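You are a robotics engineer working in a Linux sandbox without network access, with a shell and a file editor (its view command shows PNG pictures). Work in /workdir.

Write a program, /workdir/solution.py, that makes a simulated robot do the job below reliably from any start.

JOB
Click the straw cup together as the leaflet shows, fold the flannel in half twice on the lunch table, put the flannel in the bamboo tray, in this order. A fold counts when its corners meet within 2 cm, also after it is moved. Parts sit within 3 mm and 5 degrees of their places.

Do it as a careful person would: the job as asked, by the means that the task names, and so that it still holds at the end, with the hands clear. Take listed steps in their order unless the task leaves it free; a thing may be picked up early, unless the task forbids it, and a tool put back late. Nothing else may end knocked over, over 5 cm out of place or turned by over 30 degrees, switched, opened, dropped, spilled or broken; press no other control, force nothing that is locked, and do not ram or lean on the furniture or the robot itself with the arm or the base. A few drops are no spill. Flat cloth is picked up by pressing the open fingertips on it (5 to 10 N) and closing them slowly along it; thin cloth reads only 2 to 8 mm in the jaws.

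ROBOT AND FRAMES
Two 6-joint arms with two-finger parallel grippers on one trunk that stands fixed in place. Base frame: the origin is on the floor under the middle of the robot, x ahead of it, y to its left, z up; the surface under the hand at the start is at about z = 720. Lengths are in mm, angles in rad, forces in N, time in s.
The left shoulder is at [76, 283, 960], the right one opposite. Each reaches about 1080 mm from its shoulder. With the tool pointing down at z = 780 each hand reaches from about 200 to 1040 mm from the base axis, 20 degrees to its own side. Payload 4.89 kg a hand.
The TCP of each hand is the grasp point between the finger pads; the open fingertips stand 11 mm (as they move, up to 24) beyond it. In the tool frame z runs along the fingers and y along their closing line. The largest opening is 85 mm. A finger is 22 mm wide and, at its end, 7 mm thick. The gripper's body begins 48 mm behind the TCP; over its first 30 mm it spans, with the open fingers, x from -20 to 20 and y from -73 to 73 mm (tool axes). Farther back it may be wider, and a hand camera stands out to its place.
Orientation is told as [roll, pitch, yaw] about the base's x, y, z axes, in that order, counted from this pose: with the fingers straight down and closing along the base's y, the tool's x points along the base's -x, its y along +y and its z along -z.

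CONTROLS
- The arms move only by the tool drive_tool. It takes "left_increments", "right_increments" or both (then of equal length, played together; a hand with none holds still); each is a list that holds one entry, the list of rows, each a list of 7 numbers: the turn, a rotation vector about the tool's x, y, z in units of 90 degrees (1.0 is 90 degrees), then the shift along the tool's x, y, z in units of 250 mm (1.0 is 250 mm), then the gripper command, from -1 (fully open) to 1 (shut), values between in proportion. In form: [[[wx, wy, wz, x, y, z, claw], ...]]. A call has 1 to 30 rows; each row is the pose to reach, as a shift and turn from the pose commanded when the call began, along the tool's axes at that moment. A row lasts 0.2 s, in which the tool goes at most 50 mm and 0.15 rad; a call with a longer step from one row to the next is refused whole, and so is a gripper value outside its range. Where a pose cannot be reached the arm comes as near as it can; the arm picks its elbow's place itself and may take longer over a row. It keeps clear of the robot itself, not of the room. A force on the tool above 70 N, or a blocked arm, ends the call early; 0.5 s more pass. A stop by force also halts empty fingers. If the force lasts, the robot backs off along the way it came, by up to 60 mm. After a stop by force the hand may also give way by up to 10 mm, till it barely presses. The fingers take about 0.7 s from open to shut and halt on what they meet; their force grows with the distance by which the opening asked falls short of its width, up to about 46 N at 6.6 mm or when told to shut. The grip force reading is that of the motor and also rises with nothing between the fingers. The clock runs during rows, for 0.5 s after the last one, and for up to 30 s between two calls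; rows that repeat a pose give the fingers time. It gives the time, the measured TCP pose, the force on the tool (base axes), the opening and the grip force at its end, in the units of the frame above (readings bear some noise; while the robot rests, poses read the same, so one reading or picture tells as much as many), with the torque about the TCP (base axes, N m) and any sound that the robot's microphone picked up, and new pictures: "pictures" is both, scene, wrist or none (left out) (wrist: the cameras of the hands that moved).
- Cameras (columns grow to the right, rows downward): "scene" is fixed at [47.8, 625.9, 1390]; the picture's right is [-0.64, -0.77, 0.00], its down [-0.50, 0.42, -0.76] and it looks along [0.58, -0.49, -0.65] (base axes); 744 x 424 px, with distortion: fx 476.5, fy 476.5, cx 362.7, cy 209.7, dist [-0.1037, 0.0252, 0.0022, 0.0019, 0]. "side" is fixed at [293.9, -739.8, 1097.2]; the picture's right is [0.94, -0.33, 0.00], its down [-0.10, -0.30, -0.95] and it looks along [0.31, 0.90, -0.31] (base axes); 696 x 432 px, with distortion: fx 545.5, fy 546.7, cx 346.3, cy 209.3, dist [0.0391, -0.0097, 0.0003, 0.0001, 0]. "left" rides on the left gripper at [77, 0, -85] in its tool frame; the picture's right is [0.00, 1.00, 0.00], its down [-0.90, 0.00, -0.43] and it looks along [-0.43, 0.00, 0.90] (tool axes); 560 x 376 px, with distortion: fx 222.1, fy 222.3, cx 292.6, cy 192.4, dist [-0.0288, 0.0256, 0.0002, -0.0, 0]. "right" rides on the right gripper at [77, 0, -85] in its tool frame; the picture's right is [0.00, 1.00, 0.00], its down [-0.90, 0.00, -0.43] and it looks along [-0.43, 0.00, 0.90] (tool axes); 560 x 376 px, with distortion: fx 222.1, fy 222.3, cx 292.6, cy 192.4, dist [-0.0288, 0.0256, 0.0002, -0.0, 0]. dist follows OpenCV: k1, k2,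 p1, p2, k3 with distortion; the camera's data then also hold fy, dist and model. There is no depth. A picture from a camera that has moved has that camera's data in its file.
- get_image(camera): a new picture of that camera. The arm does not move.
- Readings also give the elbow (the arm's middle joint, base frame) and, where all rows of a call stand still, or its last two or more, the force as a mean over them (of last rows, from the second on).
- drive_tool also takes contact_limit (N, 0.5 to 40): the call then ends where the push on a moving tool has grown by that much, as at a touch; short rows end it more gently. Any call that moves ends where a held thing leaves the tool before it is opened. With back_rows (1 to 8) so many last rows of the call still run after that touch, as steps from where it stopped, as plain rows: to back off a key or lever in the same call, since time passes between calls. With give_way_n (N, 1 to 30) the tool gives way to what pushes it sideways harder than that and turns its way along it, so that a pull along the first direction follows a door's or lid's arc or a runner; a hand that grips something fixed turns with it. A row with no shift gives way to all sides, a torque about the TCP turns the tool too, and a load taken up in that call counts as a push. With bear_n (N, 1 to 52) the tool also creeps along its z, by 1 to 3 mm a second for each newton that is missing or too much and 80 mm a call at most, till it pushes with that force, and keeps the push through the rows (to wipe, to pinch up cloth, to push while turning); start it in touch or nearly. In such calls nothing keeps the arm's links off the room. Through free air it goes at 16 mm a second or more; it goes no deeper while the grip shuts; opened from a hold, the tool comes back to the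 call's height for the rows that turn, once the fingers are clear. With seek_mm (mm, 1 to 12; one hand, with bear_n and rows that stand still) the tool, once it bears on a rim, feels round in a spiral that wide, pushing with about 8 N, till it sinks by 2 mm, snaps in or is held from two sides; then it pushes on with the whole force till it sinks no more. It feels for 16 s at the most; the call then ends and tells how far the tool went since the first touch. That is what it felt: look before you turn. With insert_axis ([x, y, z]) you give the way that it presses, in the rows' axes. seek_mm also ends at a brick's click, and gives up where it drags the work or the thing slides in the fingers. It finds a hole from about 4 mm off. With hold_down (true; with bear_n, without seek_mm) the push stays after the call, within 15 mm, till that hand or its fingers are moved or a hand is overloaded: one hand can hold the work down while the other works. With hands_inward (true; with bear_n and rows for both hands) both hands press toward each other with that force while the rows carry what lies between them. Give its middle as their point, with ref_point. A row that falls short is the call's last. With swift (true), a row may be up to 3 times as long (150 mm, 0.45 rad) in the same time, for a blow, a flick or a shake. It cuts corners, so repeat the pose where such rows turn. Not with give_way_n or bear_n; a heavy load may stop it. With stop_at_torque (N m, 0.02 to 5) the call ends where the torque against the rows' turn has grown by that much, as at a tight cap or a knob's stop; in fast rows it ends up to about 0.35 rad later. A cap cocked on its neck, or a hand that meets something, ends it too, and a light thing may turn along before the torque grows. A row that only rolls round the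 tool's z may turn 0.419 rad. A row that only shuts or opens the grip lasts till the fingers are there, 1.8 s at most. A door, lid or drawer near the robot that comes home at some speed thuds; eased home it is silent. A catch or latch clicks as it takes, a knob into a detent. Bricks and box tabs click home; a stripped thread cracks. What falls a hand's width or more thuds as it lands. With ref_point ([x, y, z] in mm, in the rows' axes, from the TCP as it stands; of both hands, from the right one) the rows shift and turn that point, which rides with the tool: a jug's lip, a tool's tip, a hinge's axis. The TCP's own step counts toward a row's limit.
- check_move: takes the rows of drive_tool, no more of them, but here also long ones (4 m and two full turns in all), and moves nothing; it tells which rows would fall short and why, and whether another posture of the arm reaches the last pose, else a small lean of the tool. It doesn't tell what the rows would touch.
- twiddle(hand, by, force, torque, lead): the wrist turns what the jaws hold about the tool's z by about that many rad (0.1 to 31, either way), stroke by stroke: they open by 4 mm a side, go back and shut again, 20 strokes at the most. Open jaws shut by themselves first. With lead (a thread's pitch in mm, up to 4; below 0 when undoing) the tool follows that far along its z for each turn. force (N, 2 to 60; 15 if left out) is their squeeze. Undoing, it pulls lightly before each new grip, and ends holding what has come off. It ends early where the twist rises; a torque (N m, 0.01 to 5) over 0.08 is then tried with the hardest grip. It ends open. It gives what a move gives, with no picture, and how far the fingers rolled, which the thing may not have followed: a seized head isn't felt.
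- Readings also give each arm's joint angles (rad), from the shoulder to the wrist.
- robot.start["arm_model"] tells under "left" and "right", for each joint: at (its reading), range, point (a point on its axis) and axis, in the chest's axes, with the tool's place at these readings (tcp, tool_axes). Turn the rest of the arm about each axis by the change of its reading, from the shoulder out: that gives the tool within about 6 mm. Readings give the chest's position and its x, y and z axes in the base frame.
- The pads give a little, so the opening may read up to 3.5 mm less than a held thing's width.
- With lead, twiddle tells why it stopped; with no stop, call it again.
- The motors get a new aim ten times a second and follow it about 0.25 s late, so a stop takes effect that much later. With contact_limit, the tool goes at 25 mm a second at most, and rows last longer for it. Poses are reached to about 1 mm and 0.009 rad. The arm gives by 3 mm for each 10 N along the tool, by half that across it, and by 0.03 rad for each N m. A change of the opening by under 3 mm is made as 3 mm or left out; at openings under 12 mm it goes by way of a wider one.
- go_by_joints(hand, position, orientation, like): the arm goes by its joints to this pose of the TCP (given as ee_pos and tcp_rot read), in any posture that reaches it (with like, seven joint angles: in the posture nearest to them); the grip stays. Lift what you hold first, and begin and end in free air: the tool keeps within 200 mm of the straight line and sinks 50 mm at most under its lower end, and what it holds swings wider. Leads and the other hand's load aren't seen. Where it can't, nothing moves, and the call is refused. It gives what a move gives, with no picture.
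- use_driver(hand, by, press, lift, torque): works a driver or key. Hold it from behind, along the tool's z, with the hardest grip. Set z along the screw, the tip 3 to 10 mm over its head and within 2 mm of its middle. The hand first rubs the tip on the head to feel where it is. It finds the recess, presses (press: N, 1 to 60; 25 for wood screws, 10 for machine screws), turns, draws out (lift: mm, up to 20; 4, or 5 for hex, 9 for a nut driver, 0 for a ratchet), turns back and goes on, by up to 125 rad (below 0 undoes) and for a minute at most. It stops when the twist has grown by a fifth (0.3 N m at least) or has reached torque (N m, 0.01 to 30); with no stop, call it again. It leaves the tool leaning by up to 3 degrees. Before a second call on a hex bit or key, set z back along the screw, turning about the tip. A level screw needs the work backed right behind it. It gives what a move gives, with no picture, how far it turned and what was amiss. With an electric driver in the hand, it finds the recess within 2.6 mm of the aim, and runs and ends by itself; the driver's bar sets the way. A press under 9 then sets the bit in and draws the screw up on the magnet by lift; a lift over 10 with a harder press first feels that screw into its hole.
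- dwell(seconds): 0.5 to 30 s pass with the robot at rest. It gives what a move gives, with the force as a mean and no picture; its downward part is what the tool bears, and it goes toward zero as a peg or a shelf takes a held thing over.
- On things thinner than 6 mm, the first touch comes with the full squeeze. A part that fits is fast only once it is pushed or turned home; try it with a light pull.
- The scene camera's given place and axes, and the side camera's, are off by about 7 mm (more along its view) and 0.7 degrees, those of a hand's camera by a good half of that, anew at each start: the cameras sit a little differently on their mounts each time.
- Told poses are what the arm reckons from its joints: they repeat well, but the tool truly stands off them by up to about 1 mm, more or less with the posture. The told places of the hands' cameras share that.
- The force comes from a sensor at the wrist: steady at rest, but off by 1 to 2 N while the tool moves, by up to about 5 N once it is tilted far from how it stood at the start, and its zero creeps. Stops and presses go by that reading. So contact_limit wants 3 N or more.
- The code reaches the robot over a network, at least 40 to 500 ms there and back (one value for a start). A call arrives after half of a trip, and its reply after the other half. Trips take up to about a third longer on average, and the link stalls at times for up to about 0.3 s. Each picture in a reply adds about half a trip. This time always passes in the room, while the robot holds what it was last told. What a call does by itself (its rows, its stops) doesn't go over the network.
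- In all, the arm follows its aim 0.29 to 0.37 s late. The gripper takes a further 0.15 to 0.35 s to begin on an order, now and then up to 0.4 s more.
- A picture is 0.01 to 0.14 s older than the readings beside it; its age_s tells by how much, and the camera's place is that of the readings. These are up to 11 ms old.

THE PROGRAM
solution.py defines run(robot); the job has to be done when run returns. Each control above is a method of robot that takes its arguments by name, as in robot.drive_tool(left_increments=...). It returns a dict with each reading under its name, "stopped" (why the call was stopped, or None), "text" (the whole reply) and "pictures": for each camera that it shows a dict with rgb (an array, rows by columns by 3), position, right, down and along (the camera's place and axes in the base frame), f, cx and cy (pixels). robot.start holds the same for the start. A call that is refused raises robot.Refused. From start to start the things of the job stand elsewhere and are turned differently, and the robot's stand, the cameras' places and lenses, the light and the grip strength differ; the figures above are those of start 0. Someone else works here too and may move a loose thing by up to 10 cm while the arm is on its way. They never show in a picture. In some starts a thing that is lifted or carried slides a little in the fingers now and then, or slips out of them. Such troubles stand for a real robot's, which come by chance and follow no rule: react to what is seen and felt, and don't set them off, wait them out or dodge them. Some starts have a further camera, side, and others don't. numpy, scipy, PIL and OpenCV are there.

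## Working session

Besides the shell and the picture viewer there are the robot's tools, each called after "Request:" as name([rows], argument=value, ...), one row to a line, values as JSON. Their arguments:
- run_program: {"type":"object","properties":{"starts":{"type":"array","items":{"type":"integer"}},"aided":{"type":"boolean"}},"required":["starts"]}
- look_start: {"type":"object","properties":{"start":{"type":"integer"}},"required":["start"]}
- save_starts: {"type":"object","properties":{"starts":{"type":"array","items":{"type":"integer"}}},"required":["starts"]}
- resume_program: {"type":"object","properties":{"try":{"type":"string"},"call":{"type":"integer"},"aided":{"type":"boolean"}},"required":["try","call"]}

Start 0 reads:
time_s: 0.0
left_ee_pos: [648.5, 355.4, 968.9]
left_tcp_rot: [0.0, -0.002, 0.0]
left_contact_force: [0.0, 0.0, 0.0]
left_ft_torque: [0.0, 0.0, 0.0]
left_finger_gap: 85.2
left_grip_force: 0.0
left_joint angles: [-0.12, 0.279, 0.0, 1.705, 1.986, 1.571, -0.119]
left_elbow: [177.1, 427.0, 1369.1]
right_ee_pos: [607.9, -242.9, 1029.6]
right_tcp_rot: [0.0, 0.0, 0.0]
right_contact_force: [0.0, 0.0, 0.0]
right_ft_torque: [0.0, 0.0, 0.0]
right_finger_gap: 85.2
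right_grip_force: 0.0
right_joint angles: [0.079, 0.195, 0.0, 1.648, 1.841, 1.571, 0.079]
right_elbow: [142.0, -406.9, 1377.1]
chest position: [0.1, 0.1, 960.1]
chest axes: [[1.0, -0.0004, 0.0], [0.0004, 1.0, 0.0], [0.0, 0.0, 1.0]]
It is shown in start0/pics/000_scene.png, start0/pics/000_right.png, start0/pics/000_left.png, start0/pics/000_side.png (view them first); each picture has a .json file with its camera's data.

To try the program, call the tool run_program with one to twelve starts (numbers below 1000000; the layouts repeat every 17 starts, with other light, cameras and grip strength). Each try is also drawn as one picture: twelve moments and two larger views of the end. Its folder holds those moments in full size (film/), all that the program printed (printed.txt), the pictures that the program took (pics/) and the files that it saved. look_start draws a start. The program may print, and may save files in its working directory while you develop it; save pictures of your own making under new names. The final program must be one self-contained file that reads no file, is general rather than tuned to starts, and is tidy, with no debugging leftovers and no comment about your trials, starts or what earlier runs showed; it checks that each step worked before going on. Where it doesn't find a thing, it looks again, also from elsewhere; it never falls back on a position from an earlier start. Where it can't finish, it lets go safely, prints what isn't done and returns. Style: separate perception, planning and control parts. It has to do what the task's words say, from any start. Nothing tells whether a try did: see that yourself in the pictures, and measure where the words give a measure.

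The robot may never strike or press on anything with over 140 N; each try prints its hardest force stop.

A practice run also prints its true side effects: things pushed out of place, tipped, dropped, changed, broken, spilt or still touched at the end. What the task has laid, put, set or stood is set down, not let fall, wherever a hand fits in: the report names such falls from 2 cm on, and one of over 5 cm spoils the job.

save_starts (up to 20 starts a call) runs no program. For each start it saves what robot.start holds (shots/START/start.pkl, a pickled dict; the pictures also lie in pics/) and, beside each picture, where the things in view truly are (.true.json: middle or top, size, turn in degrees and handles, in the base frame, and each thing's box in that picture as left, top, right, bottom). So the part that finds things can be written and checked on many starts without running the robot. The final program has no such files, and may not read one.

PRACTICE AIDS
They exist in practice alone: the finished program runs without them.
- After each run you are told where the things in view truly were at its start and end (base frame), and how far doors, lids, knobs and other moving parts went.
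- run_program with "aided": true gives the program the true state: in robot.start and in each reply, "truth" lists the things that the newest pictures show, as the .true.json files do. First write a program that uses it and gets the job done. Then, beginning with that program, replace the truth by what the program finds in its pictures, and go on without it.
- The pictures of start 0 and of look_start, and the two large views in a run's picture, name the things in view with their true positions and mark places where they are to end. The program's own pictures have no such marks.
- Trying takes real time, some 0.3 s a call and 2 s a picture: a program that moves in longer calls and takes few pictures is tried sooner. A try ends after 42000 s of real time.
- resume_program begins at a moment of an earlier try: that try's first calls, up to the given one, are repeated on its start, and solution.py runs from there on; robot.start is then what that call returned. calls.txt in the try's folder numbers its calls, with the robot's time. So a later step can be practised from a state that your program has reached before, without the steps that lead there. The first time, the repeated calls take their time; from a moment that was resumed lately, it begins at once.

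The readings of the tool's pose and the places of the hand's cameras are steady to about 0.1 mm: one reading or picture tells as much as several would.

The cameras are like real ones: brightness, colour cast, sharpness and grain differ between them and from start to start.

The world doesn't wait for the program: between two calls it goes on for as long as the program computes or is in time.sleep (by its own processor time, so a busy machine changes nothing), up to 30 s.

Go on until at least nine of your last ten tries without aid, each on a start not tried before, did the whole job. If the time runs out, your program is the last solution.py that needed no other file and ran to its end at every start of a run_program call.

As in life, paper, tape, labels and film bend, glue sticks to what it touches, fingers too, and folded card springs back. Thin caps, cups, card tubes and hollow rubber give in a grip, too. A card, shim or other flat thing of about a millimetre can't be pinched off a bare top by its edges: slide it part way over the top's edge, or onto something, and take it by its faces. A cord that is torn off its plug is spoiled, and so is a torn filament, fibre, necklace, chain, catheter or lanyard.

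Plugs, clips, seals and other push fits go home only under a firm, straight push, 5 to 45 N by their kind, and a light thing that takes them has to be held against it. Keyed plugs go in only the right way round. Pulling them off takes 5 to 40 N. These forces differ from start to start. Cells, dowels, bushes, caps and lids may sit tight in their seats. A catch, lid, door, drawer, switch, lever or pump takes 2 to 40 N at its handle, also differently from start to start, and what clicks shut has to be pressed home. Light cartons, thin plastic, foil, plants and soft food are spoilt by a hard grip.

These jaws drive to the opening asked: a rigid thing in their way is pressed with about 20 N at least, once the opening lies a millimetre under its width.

```bash
cd /workdir; ls -laR . | head -60; nproc; free -g; python3 -c "import numpy, scipy, cv2, PIL; print(numpy.__version__, scipy.__version__, cv2.__version__, PIL.__version__)"
```

```text
.:
total 16
drwxr-xr-x  4 agent agent 4096 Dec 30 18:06 .
drwxr-xr-x 22 root  root  4096 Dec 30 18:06 ..
drwxr-xr-x  2 agent agent 4096 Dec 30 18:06 pics
drwxr-xr-x  3 agent agent 4096 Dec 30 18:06 start0

./pics:
total 8
drwxr-xr-x 2 agent agent 4096 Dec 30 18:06 .
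drwxr-xr-x 4 agent agent 4096 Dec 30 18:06 ..

./start0:
total 12
drwxr-xr-x 3 agent agent 4096 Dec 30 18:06 .
drwxr-xr-x 4 agent agent 4096 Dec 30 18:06 ..
drwxr-xr-x 2 agent agent 4096 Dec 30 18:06 pics

./start0/pics:
total 1528
drwxr-xr-x 2 agent agent   4096 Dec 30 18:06 .
drwxr-xr-x 3 agent agent   4096 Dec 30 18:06 ..
-rw-r--r-- 1 agent agent    268 Jan  1  1970 000_left.json
-rw-r--r-- 1 agent agent 292870 Jan  1  1970 000_left.png
-rw-r--r-- 1 agent agent    269 Jan  1  1970 000_right.json
-rw-r--r-- 1 agent agent 346187 Jan  1  1970 000_right.png
-rw-r--r-- 1 agent agent    273 Jan  1  1970 000_scene.json
-rw-r--r-- 1 agent agent 468080 Jan  1  1970 000_scene.png
-rw-r--r-- 1 agent agent    273 Jan  1  1970 000_side.json
-rw-r--r-- 1 agent agent 423480 Jan  1  1970 000_side.png
2
               total        used        free      shared  buff/cache   available
Mem:               3           0           3           0           0           3
Swap:              0           0           0
2.3.5 1.16.1 4.12.0 12.3.0
```

View /workdir/start0/pics/000_scene.png

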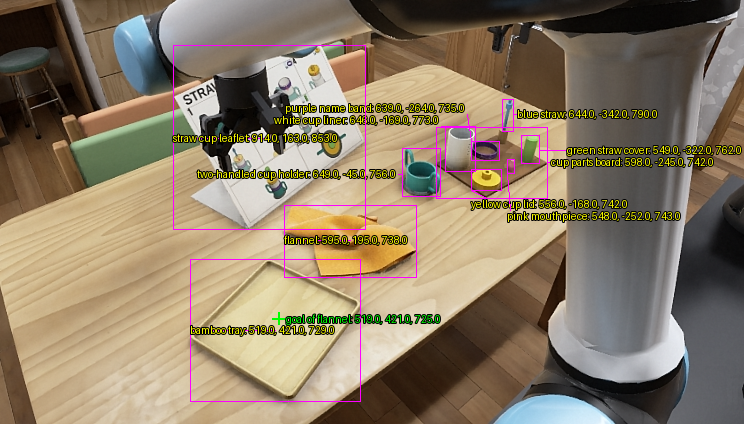

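View /workdir/start0/pics/000_right.png

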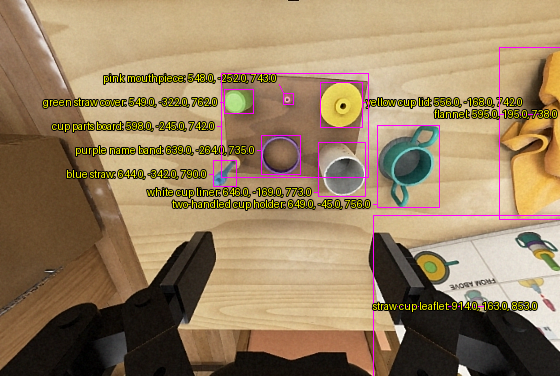

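View /workdir/start0/pics/000_left.png

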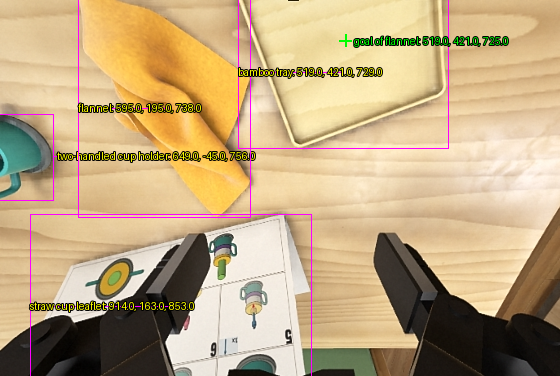

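View /workdir/start0/pics/000_side.png

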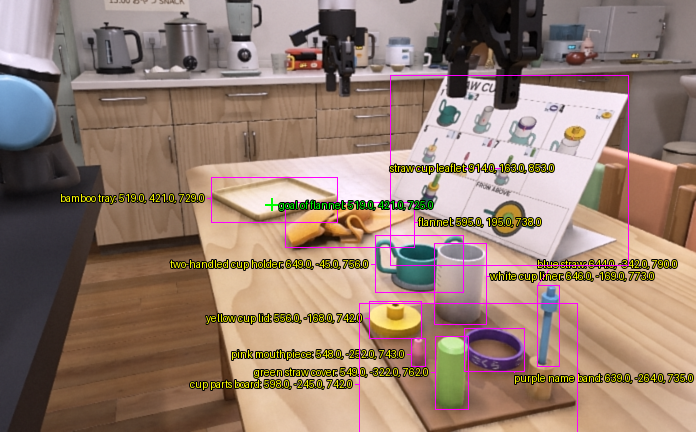

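Request:
save_starts(starts=[0,1,2,3,4,5,6,7,8,9,10,11,12,13,14,15,16])

```text
shots/0: start.pkl, pics/000_scene.true.json, pics/000_right.true.json, pics/000_left.true.json, pics/000_side.true.json
shots/1: start.pkl, pics/000_scene.true.json, pics/000_right.true.json, pics/000_left.true.json, pics/000_side.true.json
shots/2: start.pkl, pics/000_scene.true.json, pics/000_right.true.json, pics/000_left.true.json, pics/000_side.true.json
shots/3: start.pkl, pics/000_scene.true.json, pics/000_right.true.json, pics/000_left.true.json, pics/000_side.true.json
shots/4: start.pkl, pics/000_scene.true.json, pics/000_right.true.json, pics/000_left.true.json, pics/000_side.true.json
shots/5: start.pkl, pics/000_scene.true.json, pics/000_right.true.json, pics/000_left.true.json, pics/000_side.true.json
shots/6: start.pkl, pics/000_scene.true.json, pics/000_right.true.json, pics/000_left.true.json, pics/000_side.true.json
shots/7: start.pkl, pics/000_scene.true.json, pics/000_right.true.json, pics/000_left.true.json, pics/000_side.true.json
shots/8: start.pkl, pics/000_scene.true.json, pics/000_right.true.json, pics/000_left.true.json, pics/000_side.true.json
shots/9: start.pkl, pics/000_scene.true.json, pics/000_right.true.json, pics/000_left.true.json, pics/000_side.true.json
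shots/10: start.pkl, pics/000_scene.true.json, pics/000_right.true.json, pics/000_left.true.json, pics/000_side.true.json
shots/11: start.pkl, pics/000_scene.true.json, pics/000_right.true.json, pics/000_left.true.json, pics/000_side.true.json
shots/12: start.pkl, pics/000_scene.true.json, pics/000_right.true.json, pics/000_left.true.json, pics/000_side.true.json
shots/13: start.pkl, pics/000_scene.true.json, pics/000_right.true.json, pics/000_left.true.json, pics/000_side.true.json
shots/14: start.pkl, pics/000_scene.true.json, pics/000_right.true.json, pics/000_left.true.json, pics/000_side.true.json
shots/15: start.pkl, pics/000_scene.true.json, pics/000_right.true.json, pics/000_left.true.json, pics/000_side.true.json
shots/16: start.pkl, pics/000_scene.true.json, pics/000_right.true.json, pics/000_left.true.json, pics/000_side.true.json
```

```bash
cd /workdir; cat start0/pics/*.json; ls -R shots | head -40
```

```text
{"position": [572.4, 355.4, 1053.1], "right": [-0.0012, 1.0, -0.0004], "down": [0.9023, 0.0012, 0.431], "along": [0.431, 0.0001, -0.9023], "f": 222.1, "cx": 292.6, "cy": 192.4, "fy": 222.3, "dist": [-0.0288, 0.0256, 0.0002, -0.0, 0], "model": "radial", "age_s": 0.106}{"position": [531.0, -242.1, 1114.3], "right": [-0.0001, 1.0, -0.0001], "down": [0.9032, 0.0001, 0.4291], "along": [0.4291, -0.0, -0.9032], "f": 222.1, "cx": 292.6, "cy": 192.4, "fy": 222.3, "dist": [-0.0288, 0.0256, 0.0002, -0.0, 0], "model": "radial", "age_s": 0.108}{"position": [47.8, 625.9, 1390.0], "right": [-0.6404, -0.768, 0.0], "down": [-0.4998, 0.4168, -0.7593], "along": [0.5831, -0.4862, -0.6508], "f": 476.5, "cx": 362.7, "cy": 209.7, "fy": 476.5, "dist": [-0.1037, 0.0252, 0.0022, 0.0019, 0], "model": "radial", "age_s": 0.119}{"position": [293.9, -739.8, 1097.2], "right": [0.9448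, -0.3276, 0.0], "down": [-0.1024, -0.2952, -0.95], "along": [0.3112, 0.8975, -0.3124], "f": 545.5, "cx": 346.3, "cy": 209.3, "fy": 546.7, "dist": [0.0391, -0.0097, 0.0003, 0.0001, 0], "model": "radial", "age_s": 0.095}shots:
0
1
10
11
12
13
14
15
16
2
3
4
5
6
7
8
9

shots/0:
pics
start.pkl

shots/0/pics:
000_left.json
000_left.png
000_left.true.json
000_right.json
000_right.png
000_right.true.json
000_scene.json
000_scene.png
000_scene.true.json
000_side.json
000_side.png
000_side.true.json

shots/1:
pics
start.pkl
```

```bash
cd /workdir; cat shots/0/pics/000_scene.true.json; echo; python3 -c "
import pickle
d=pickle.load(open('shots/0/start.pkl','rb'))
for k,v in d.items():
    if k=='pictures':
        for c,p in v.items(): print(c,{kk:(vv if kk!='rgb' else vv.shape) for kk,vv in p.items()})
    else: print(k,repr(v))
"
```

```text
{"time_s": 0.0, "things": [{"name": "two-handled cup holder", "centre": [649.0, -45.0, 756.0], "size": [140.0, 84.0, 72.0], "yaw": -11.0, "tilt": 0, "foot_top_z": [720.0, 792.0], "box": [402, 148, 440, 196]}, {"name": "white cup liner", "centre": [646.0, -169.0, 773.0], "size": [60.0, 60.0, 90.0], "yaw": -93.0, "tilt": 0, "foot_top_z": [728.0, 818.0], "box": [445, 126, 475, 171]}, {"name": "purple name band", "centre": [639.0, -264.0, 735.0], "size": [67.0, 67.0, 14.0], "yaw": -93.0, "tilt": 0, "foot_top_z": [728.0, 742.0], "box": [471, 141, 499, 160]}, {"name": "blue straw", "centre": [644.0, -342.0, 790.0], "size": [16.0, 16.0, 124.0], "yaw": -93.0, "tilt": 0, "foot_top_z": [728.0, 852.0], "box": [502, 99, 513, 131]}, {"name": "yellow cup lid", "centre": [556.0, -168.0, 742.0], "size": [66.0, 66.0, 28.0], "yaw": -93.0, "tilt": 0, "foot_top_z": [728.0, 756.0], "box": [471, 169, 501, 190]}, {"name": "pink mouthpiece", "centre": [548.0, -252.0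, 743.0], "size": [15.0, 15.0, 30.0], "yaw": -93.0, "tilt": 0, "foot_top_z": [728.0, 758.0], "box": [507, 159, 514, 173]}, {"name": "green straw cover", "centre": [549.0, -322.0, 762.0], "size": [29.0, 29.0, 68.0], "yaw": -93.0, "tilt": 0, "foot_top_z": [728.0, 796.0], "box": [521, 135, 539, 163]}, {"name": "flannel", "centre": [595.0, 195.0, 738.0], "corners": [[757.0, 214.0, 723.0], [760.0, 241.0, 727.0], [561.0, 301.0, 725.0], [488.0, 127.0, 736.0]], "top_z": 775.0, "own_corners": [[499.0, 207.0, 723.0], [582.0, 133.0, 723.0], [771.0, 226.0, 723.0], [561.0, 301.0, 725.0]], "lies_open": 0.38, "box": [284, 205, 416, 277]}, {"name": "lunch table", "top": [750.0, 100.0, 720.0], "size": [760.0, 1360.0], "yaw": 180.0}, {"name": "cloth tray", "top": [519.0, 421.0, 725.0], "size": [200.0, 200.0], "yaw": -70.0}, {"name": "bamboo tray", "centre": [519.0, 421.0, 729.0], "size": [210.0, 210.0, 18.0], "yaw": -70.0, "tilt": 0, "foot_top_z": [720.0, 738.0], "box": [190, 259, 360, 401]}, {"name": "cup parts board", "centre": [598.0, -245.0, 742.0], "size": [230.0, 165.0, 45.0], "yaw": -93.0, "tilt": 0, "foot_top_z": [720.0, 765.0], "box": [436, 127, 547, 198]}, {"name": "straw cup leaflet", "centre": [914.0, 163.0, 853.0], "size": [420.0, 193.0, 265.0], "yaw": -75.0, "tilt": 0, "foot_top_z": [720.0, 985.0], "box": [173, 45, 365, 229]}]}
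stopped None
text 'time_s: 0.0\nleft_ee_pos: [648.5, 355.4, 968.9]\nleft_tcp_rot: [0.0, -0.002, 0.0]\nleft_contact_force: [0.0, 0.0, 0.0]\nleft_ft_torque: [0.0, 0.0, 0.0]\nleft_finger_gap: 85.2\nleft_grip_force: 0.0\nleft_joint angles: [-0.12, 0.279, 0.0, 1.705, 1.986, 1.571, -0.119]\nleft_elbow: [177.1, 427.0, 1369.1]\nright_ee_pos: [607.9, -242.9, 1029.6]\nright_tcp_rot: [0.0, 0.0, 0.0]\nright_contact_force: [0.0, 0.0, 0.0]\nright_ft_torque: [0.0, 0.0, 0.0]\nright_finger_gap: 85.2\nright_grip_force: 0.0\nright_joint angles: [0.079, 0.195, 0.0, 1.648, 1.841, 1.571, 0.079]\nright_elbow: [142.0, -406.9, 1377.1]\nchest position: [0.1, 0.1, 960.1]\nchest axes: [[1.0, -0.0004, 0.0], [0.0004, 1.0, 0.0], [0.0, 0.0, 1.0]]'
time_s 0.0
left_ee_pos [648.5, 355.4, 968.9]
left_tcp_rot [0.0, -0.002, 0.0]
left_contact_force [0.0, 0.0, 0.0]
left_ft_torque [0.0, 0.0, 0.0]
left_finger_gap 85.2
left_grip_force 0.0
left_joint angles [-0.12, 0.279, 0.0, 1.705, 1.986, 1.571, -0.119]
left_elbow [177.1, 427.0, 1369.1]
right_ee_pos [607.9, -242.9, 1029.6]
right_tcp_rot [0.0, 0.0, 0.0]
right_contact_force [0.0, 0.0, 0.0]
right_ft_torque [0.0, 0.0, 0.0]
right_finger_gap 85.2
right_grip_force 0.0
right_joint angles [0.079, 0.195, 0.0, 1.648, 1.841, 1.571, 0.079]
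right_elbow [142.0, -406.9, 1377.1]
chest position [0.1, 0.1, 960.1]
chest axes [[1.0, -0.0004, 0.0], [0.0004, 1.0, 0.0], [0.0, 0.0, 1.0]]
scene {'position': array([  47.8,  625.9, 1390. ]), 'right': array([-0.6404, -0.768 ,  0.    ]), 'down': array([-0.4998,  0.4168, -0.7593]), 'along': array([ 0.5831, -0.4862, -0.6508]), 'f': 476.5, 'cx': 362.7, 'cy': 209.7, 'fy': 476.5, 'dist': array([-0.1037,  0.0252,  0.0022,  0.0019,  0.    ]), 'model': 'radial', 'age_s': 0.119, 'rgb': (424, 744, 3)}
right {'position': array([ 531. , -242.1, 1114.3]), 'right': array([-1.e-04,  1.e+00, -1.e-04]), 'down': array([9.032e-01, 1.000e-04, 4.291e-01]), 'along': array([ 0.4291, -0.    , -0.9032]), 'f': 222.1, 'cx': 292.6, 'cy': 192.4, 'fy': 222.3, 'dist': array([-0.0288,  0.0256,  0.0002, -0.    ,  0.    ]), 'model': 'radial', 'age_s': 0.108, 'rgb': (376, 560, 3)}
left {'position': array([ 572.4,  355.4, 1053.1]), 'right': array([-1.2e-03,  1.0e+00, -4.0e-04]), 'down': array([0.9023, 0.0012, 0.431 ]), 'along': array([ 4.310e-01,  1.000e-04, -9.023e-01]), 'f': 222.1, 'cx': 292.6, 'cy': 192.4, 'fy': 222.3, 'dist': array([-0.0288,  0.0256,  0.0002, -0.    ,  0.    ]), 'model': 'radial', 'age_s': 0.106, 'rgb': (376, 560, 3)}
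side {'position': array([ 293.9, -739.8, 1097.2]), 'right': array([ 0.9448, -0.3276,  0.    ]), 'down': array([-0.1024, -0.2952, -0.95  ]), 'along': array([ 0.3112,  0.8975, -0.3124]), 'f': 545.5, 'cx': 346.3, 'cy': 209.3, 'fy': 546.7, 'dist': array([ 0.0391, -0.0097,  0.0003,  0.0001,  0.    ]), 'model': 'radial', 'age_s': 0.095, 'rgb': (432, 696, 3)}
arm_model {'left': {'at': [-0.11956, 0.27908, 0.0, 1.70519, 1.98584, 1.5701, -0.11886], 'range': [[-2.96706, 2.96706], [-1.65806, 1.95477], [0.0, 0.0], [0.03491, 2.86234], [-1.15192, 4.76475], [-2.96706, 2.96706], [-3.05433, 3.05433]], 'point': [[60.0, 420.0, 0.0], [76.5, 283.0, 0.0], [76.5, 283.0, 0.0], [177.1, 427.0, 408.5], [533.5, 469.8, 251.0], [548.7, 343.7, 251.0], [648.1, 355.6, 151.1]], 'axis': [[0.0, 0.0, -1.0], [-0.1193, 0.9929, 0.0], [0.0, 0.0, 0.0], [-0.1193, 0.9929, 0.0], [0.1193, -0.9929, 0.0], [0.9929, 0.1193, 0.0014], [-0.0015, 0.0006, 1.0]], 'slides': [False, False, False, False, False, False, False], 'tcp': [648.3, 355.5, 9.1], 'tool_axes': [[-1.0, -0.0008, -0.0015], [-0.0008, 1.0, -0.0006], [0.0015, -0.0006, -1.0]]}, 'right': {'at': [0.07837, 0.19548, 0.0, 1.64707, 1.84185, 1.5708, 0.07871], 'range': [[-2.96706, 2.96706], [-1.65806, 1.95477], [0.0, 0.0], [0.03491, 2.86234], [-1.15192, 4.76475], [-2.96706, 2.96706], [-3.05433, 3.05433]], 'point': [[60.0, -420.0, 0.0], [49.2, -282.4, 0.0], [49.2, -282.4, 0.0], [141.7, -406.6, 416.9], [518.2, -377.0, 311.7], [508.2, -250.4, 311.7], [607.9, -242.6, 211.7]], 'axis': [[0.0, 0.0, 1.0], [-0.0782, 0.9969, 0.0], [0.0, 0.0, 0.0], [-0.0782, 0.9969, 0.0], [0.0782, -0.9969, 0.0], [-0.9969, -0.0782, 0.0005], [-0.0005, 0.0, -1.0]], 'slides': [False, False, False, False, False, False, False], 'tcp': [607.8, -242.6, 69.6], 'tool_axes': [[-1.0, 0.0003, 0.0005], [0.0003, 1.0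, 0.0], [-0.0005, 0.0, -1.0]]}}
```

```bash
cd /workdir; mkdir -p tmp; cat > tmp/mont.py <<'E'
import sys, cv2, numpy as np
def mont(files, out, cols, w=None):
    ims=[cv2.imread(f) if isinstance(f,str) else f for f in files]
    ims=[i for i in ims if i is not None]
    W=w or max(i.shape[1] for i in ims)
    ims=[cv2.resize(i,(W,int(i.shape[0]*W/i.shape[1])),interpolation=cv2.INTER_AREA if W<i.shape[1] else cv2.INTER_CUBIC) for i in ims]
    H=max(i.shape[0] for i in ims)
    rows=(len(ims)+cols-1)//cols
    M=np.zeros((rows*H,cols*W,3),np.uint8)
    for k,i in enumerate(ims):
        M[(k//cols)*H:(k//cols)*H+i.shape[0],(k%cols)*W:(k%cols+1)*W]=i
    cv2.imwrite(out,M)
if __name__=='__main__':
    mont(sys.argv[4:],sys.argv[1],int(sys.argv[2]),int(sys.argv[3]) or None)
E
python3 tmp/mont.py tmp/a.png 3 640 shots/{0,1,2,3,4,5,6,7,8}/pics/000_scene.png; python3 tmp/mont.py tmp/b.png 3 640 shots/{9,10,11,12,13,14,15,16}/pics/000_scene.png
```

```text
(no output)
```

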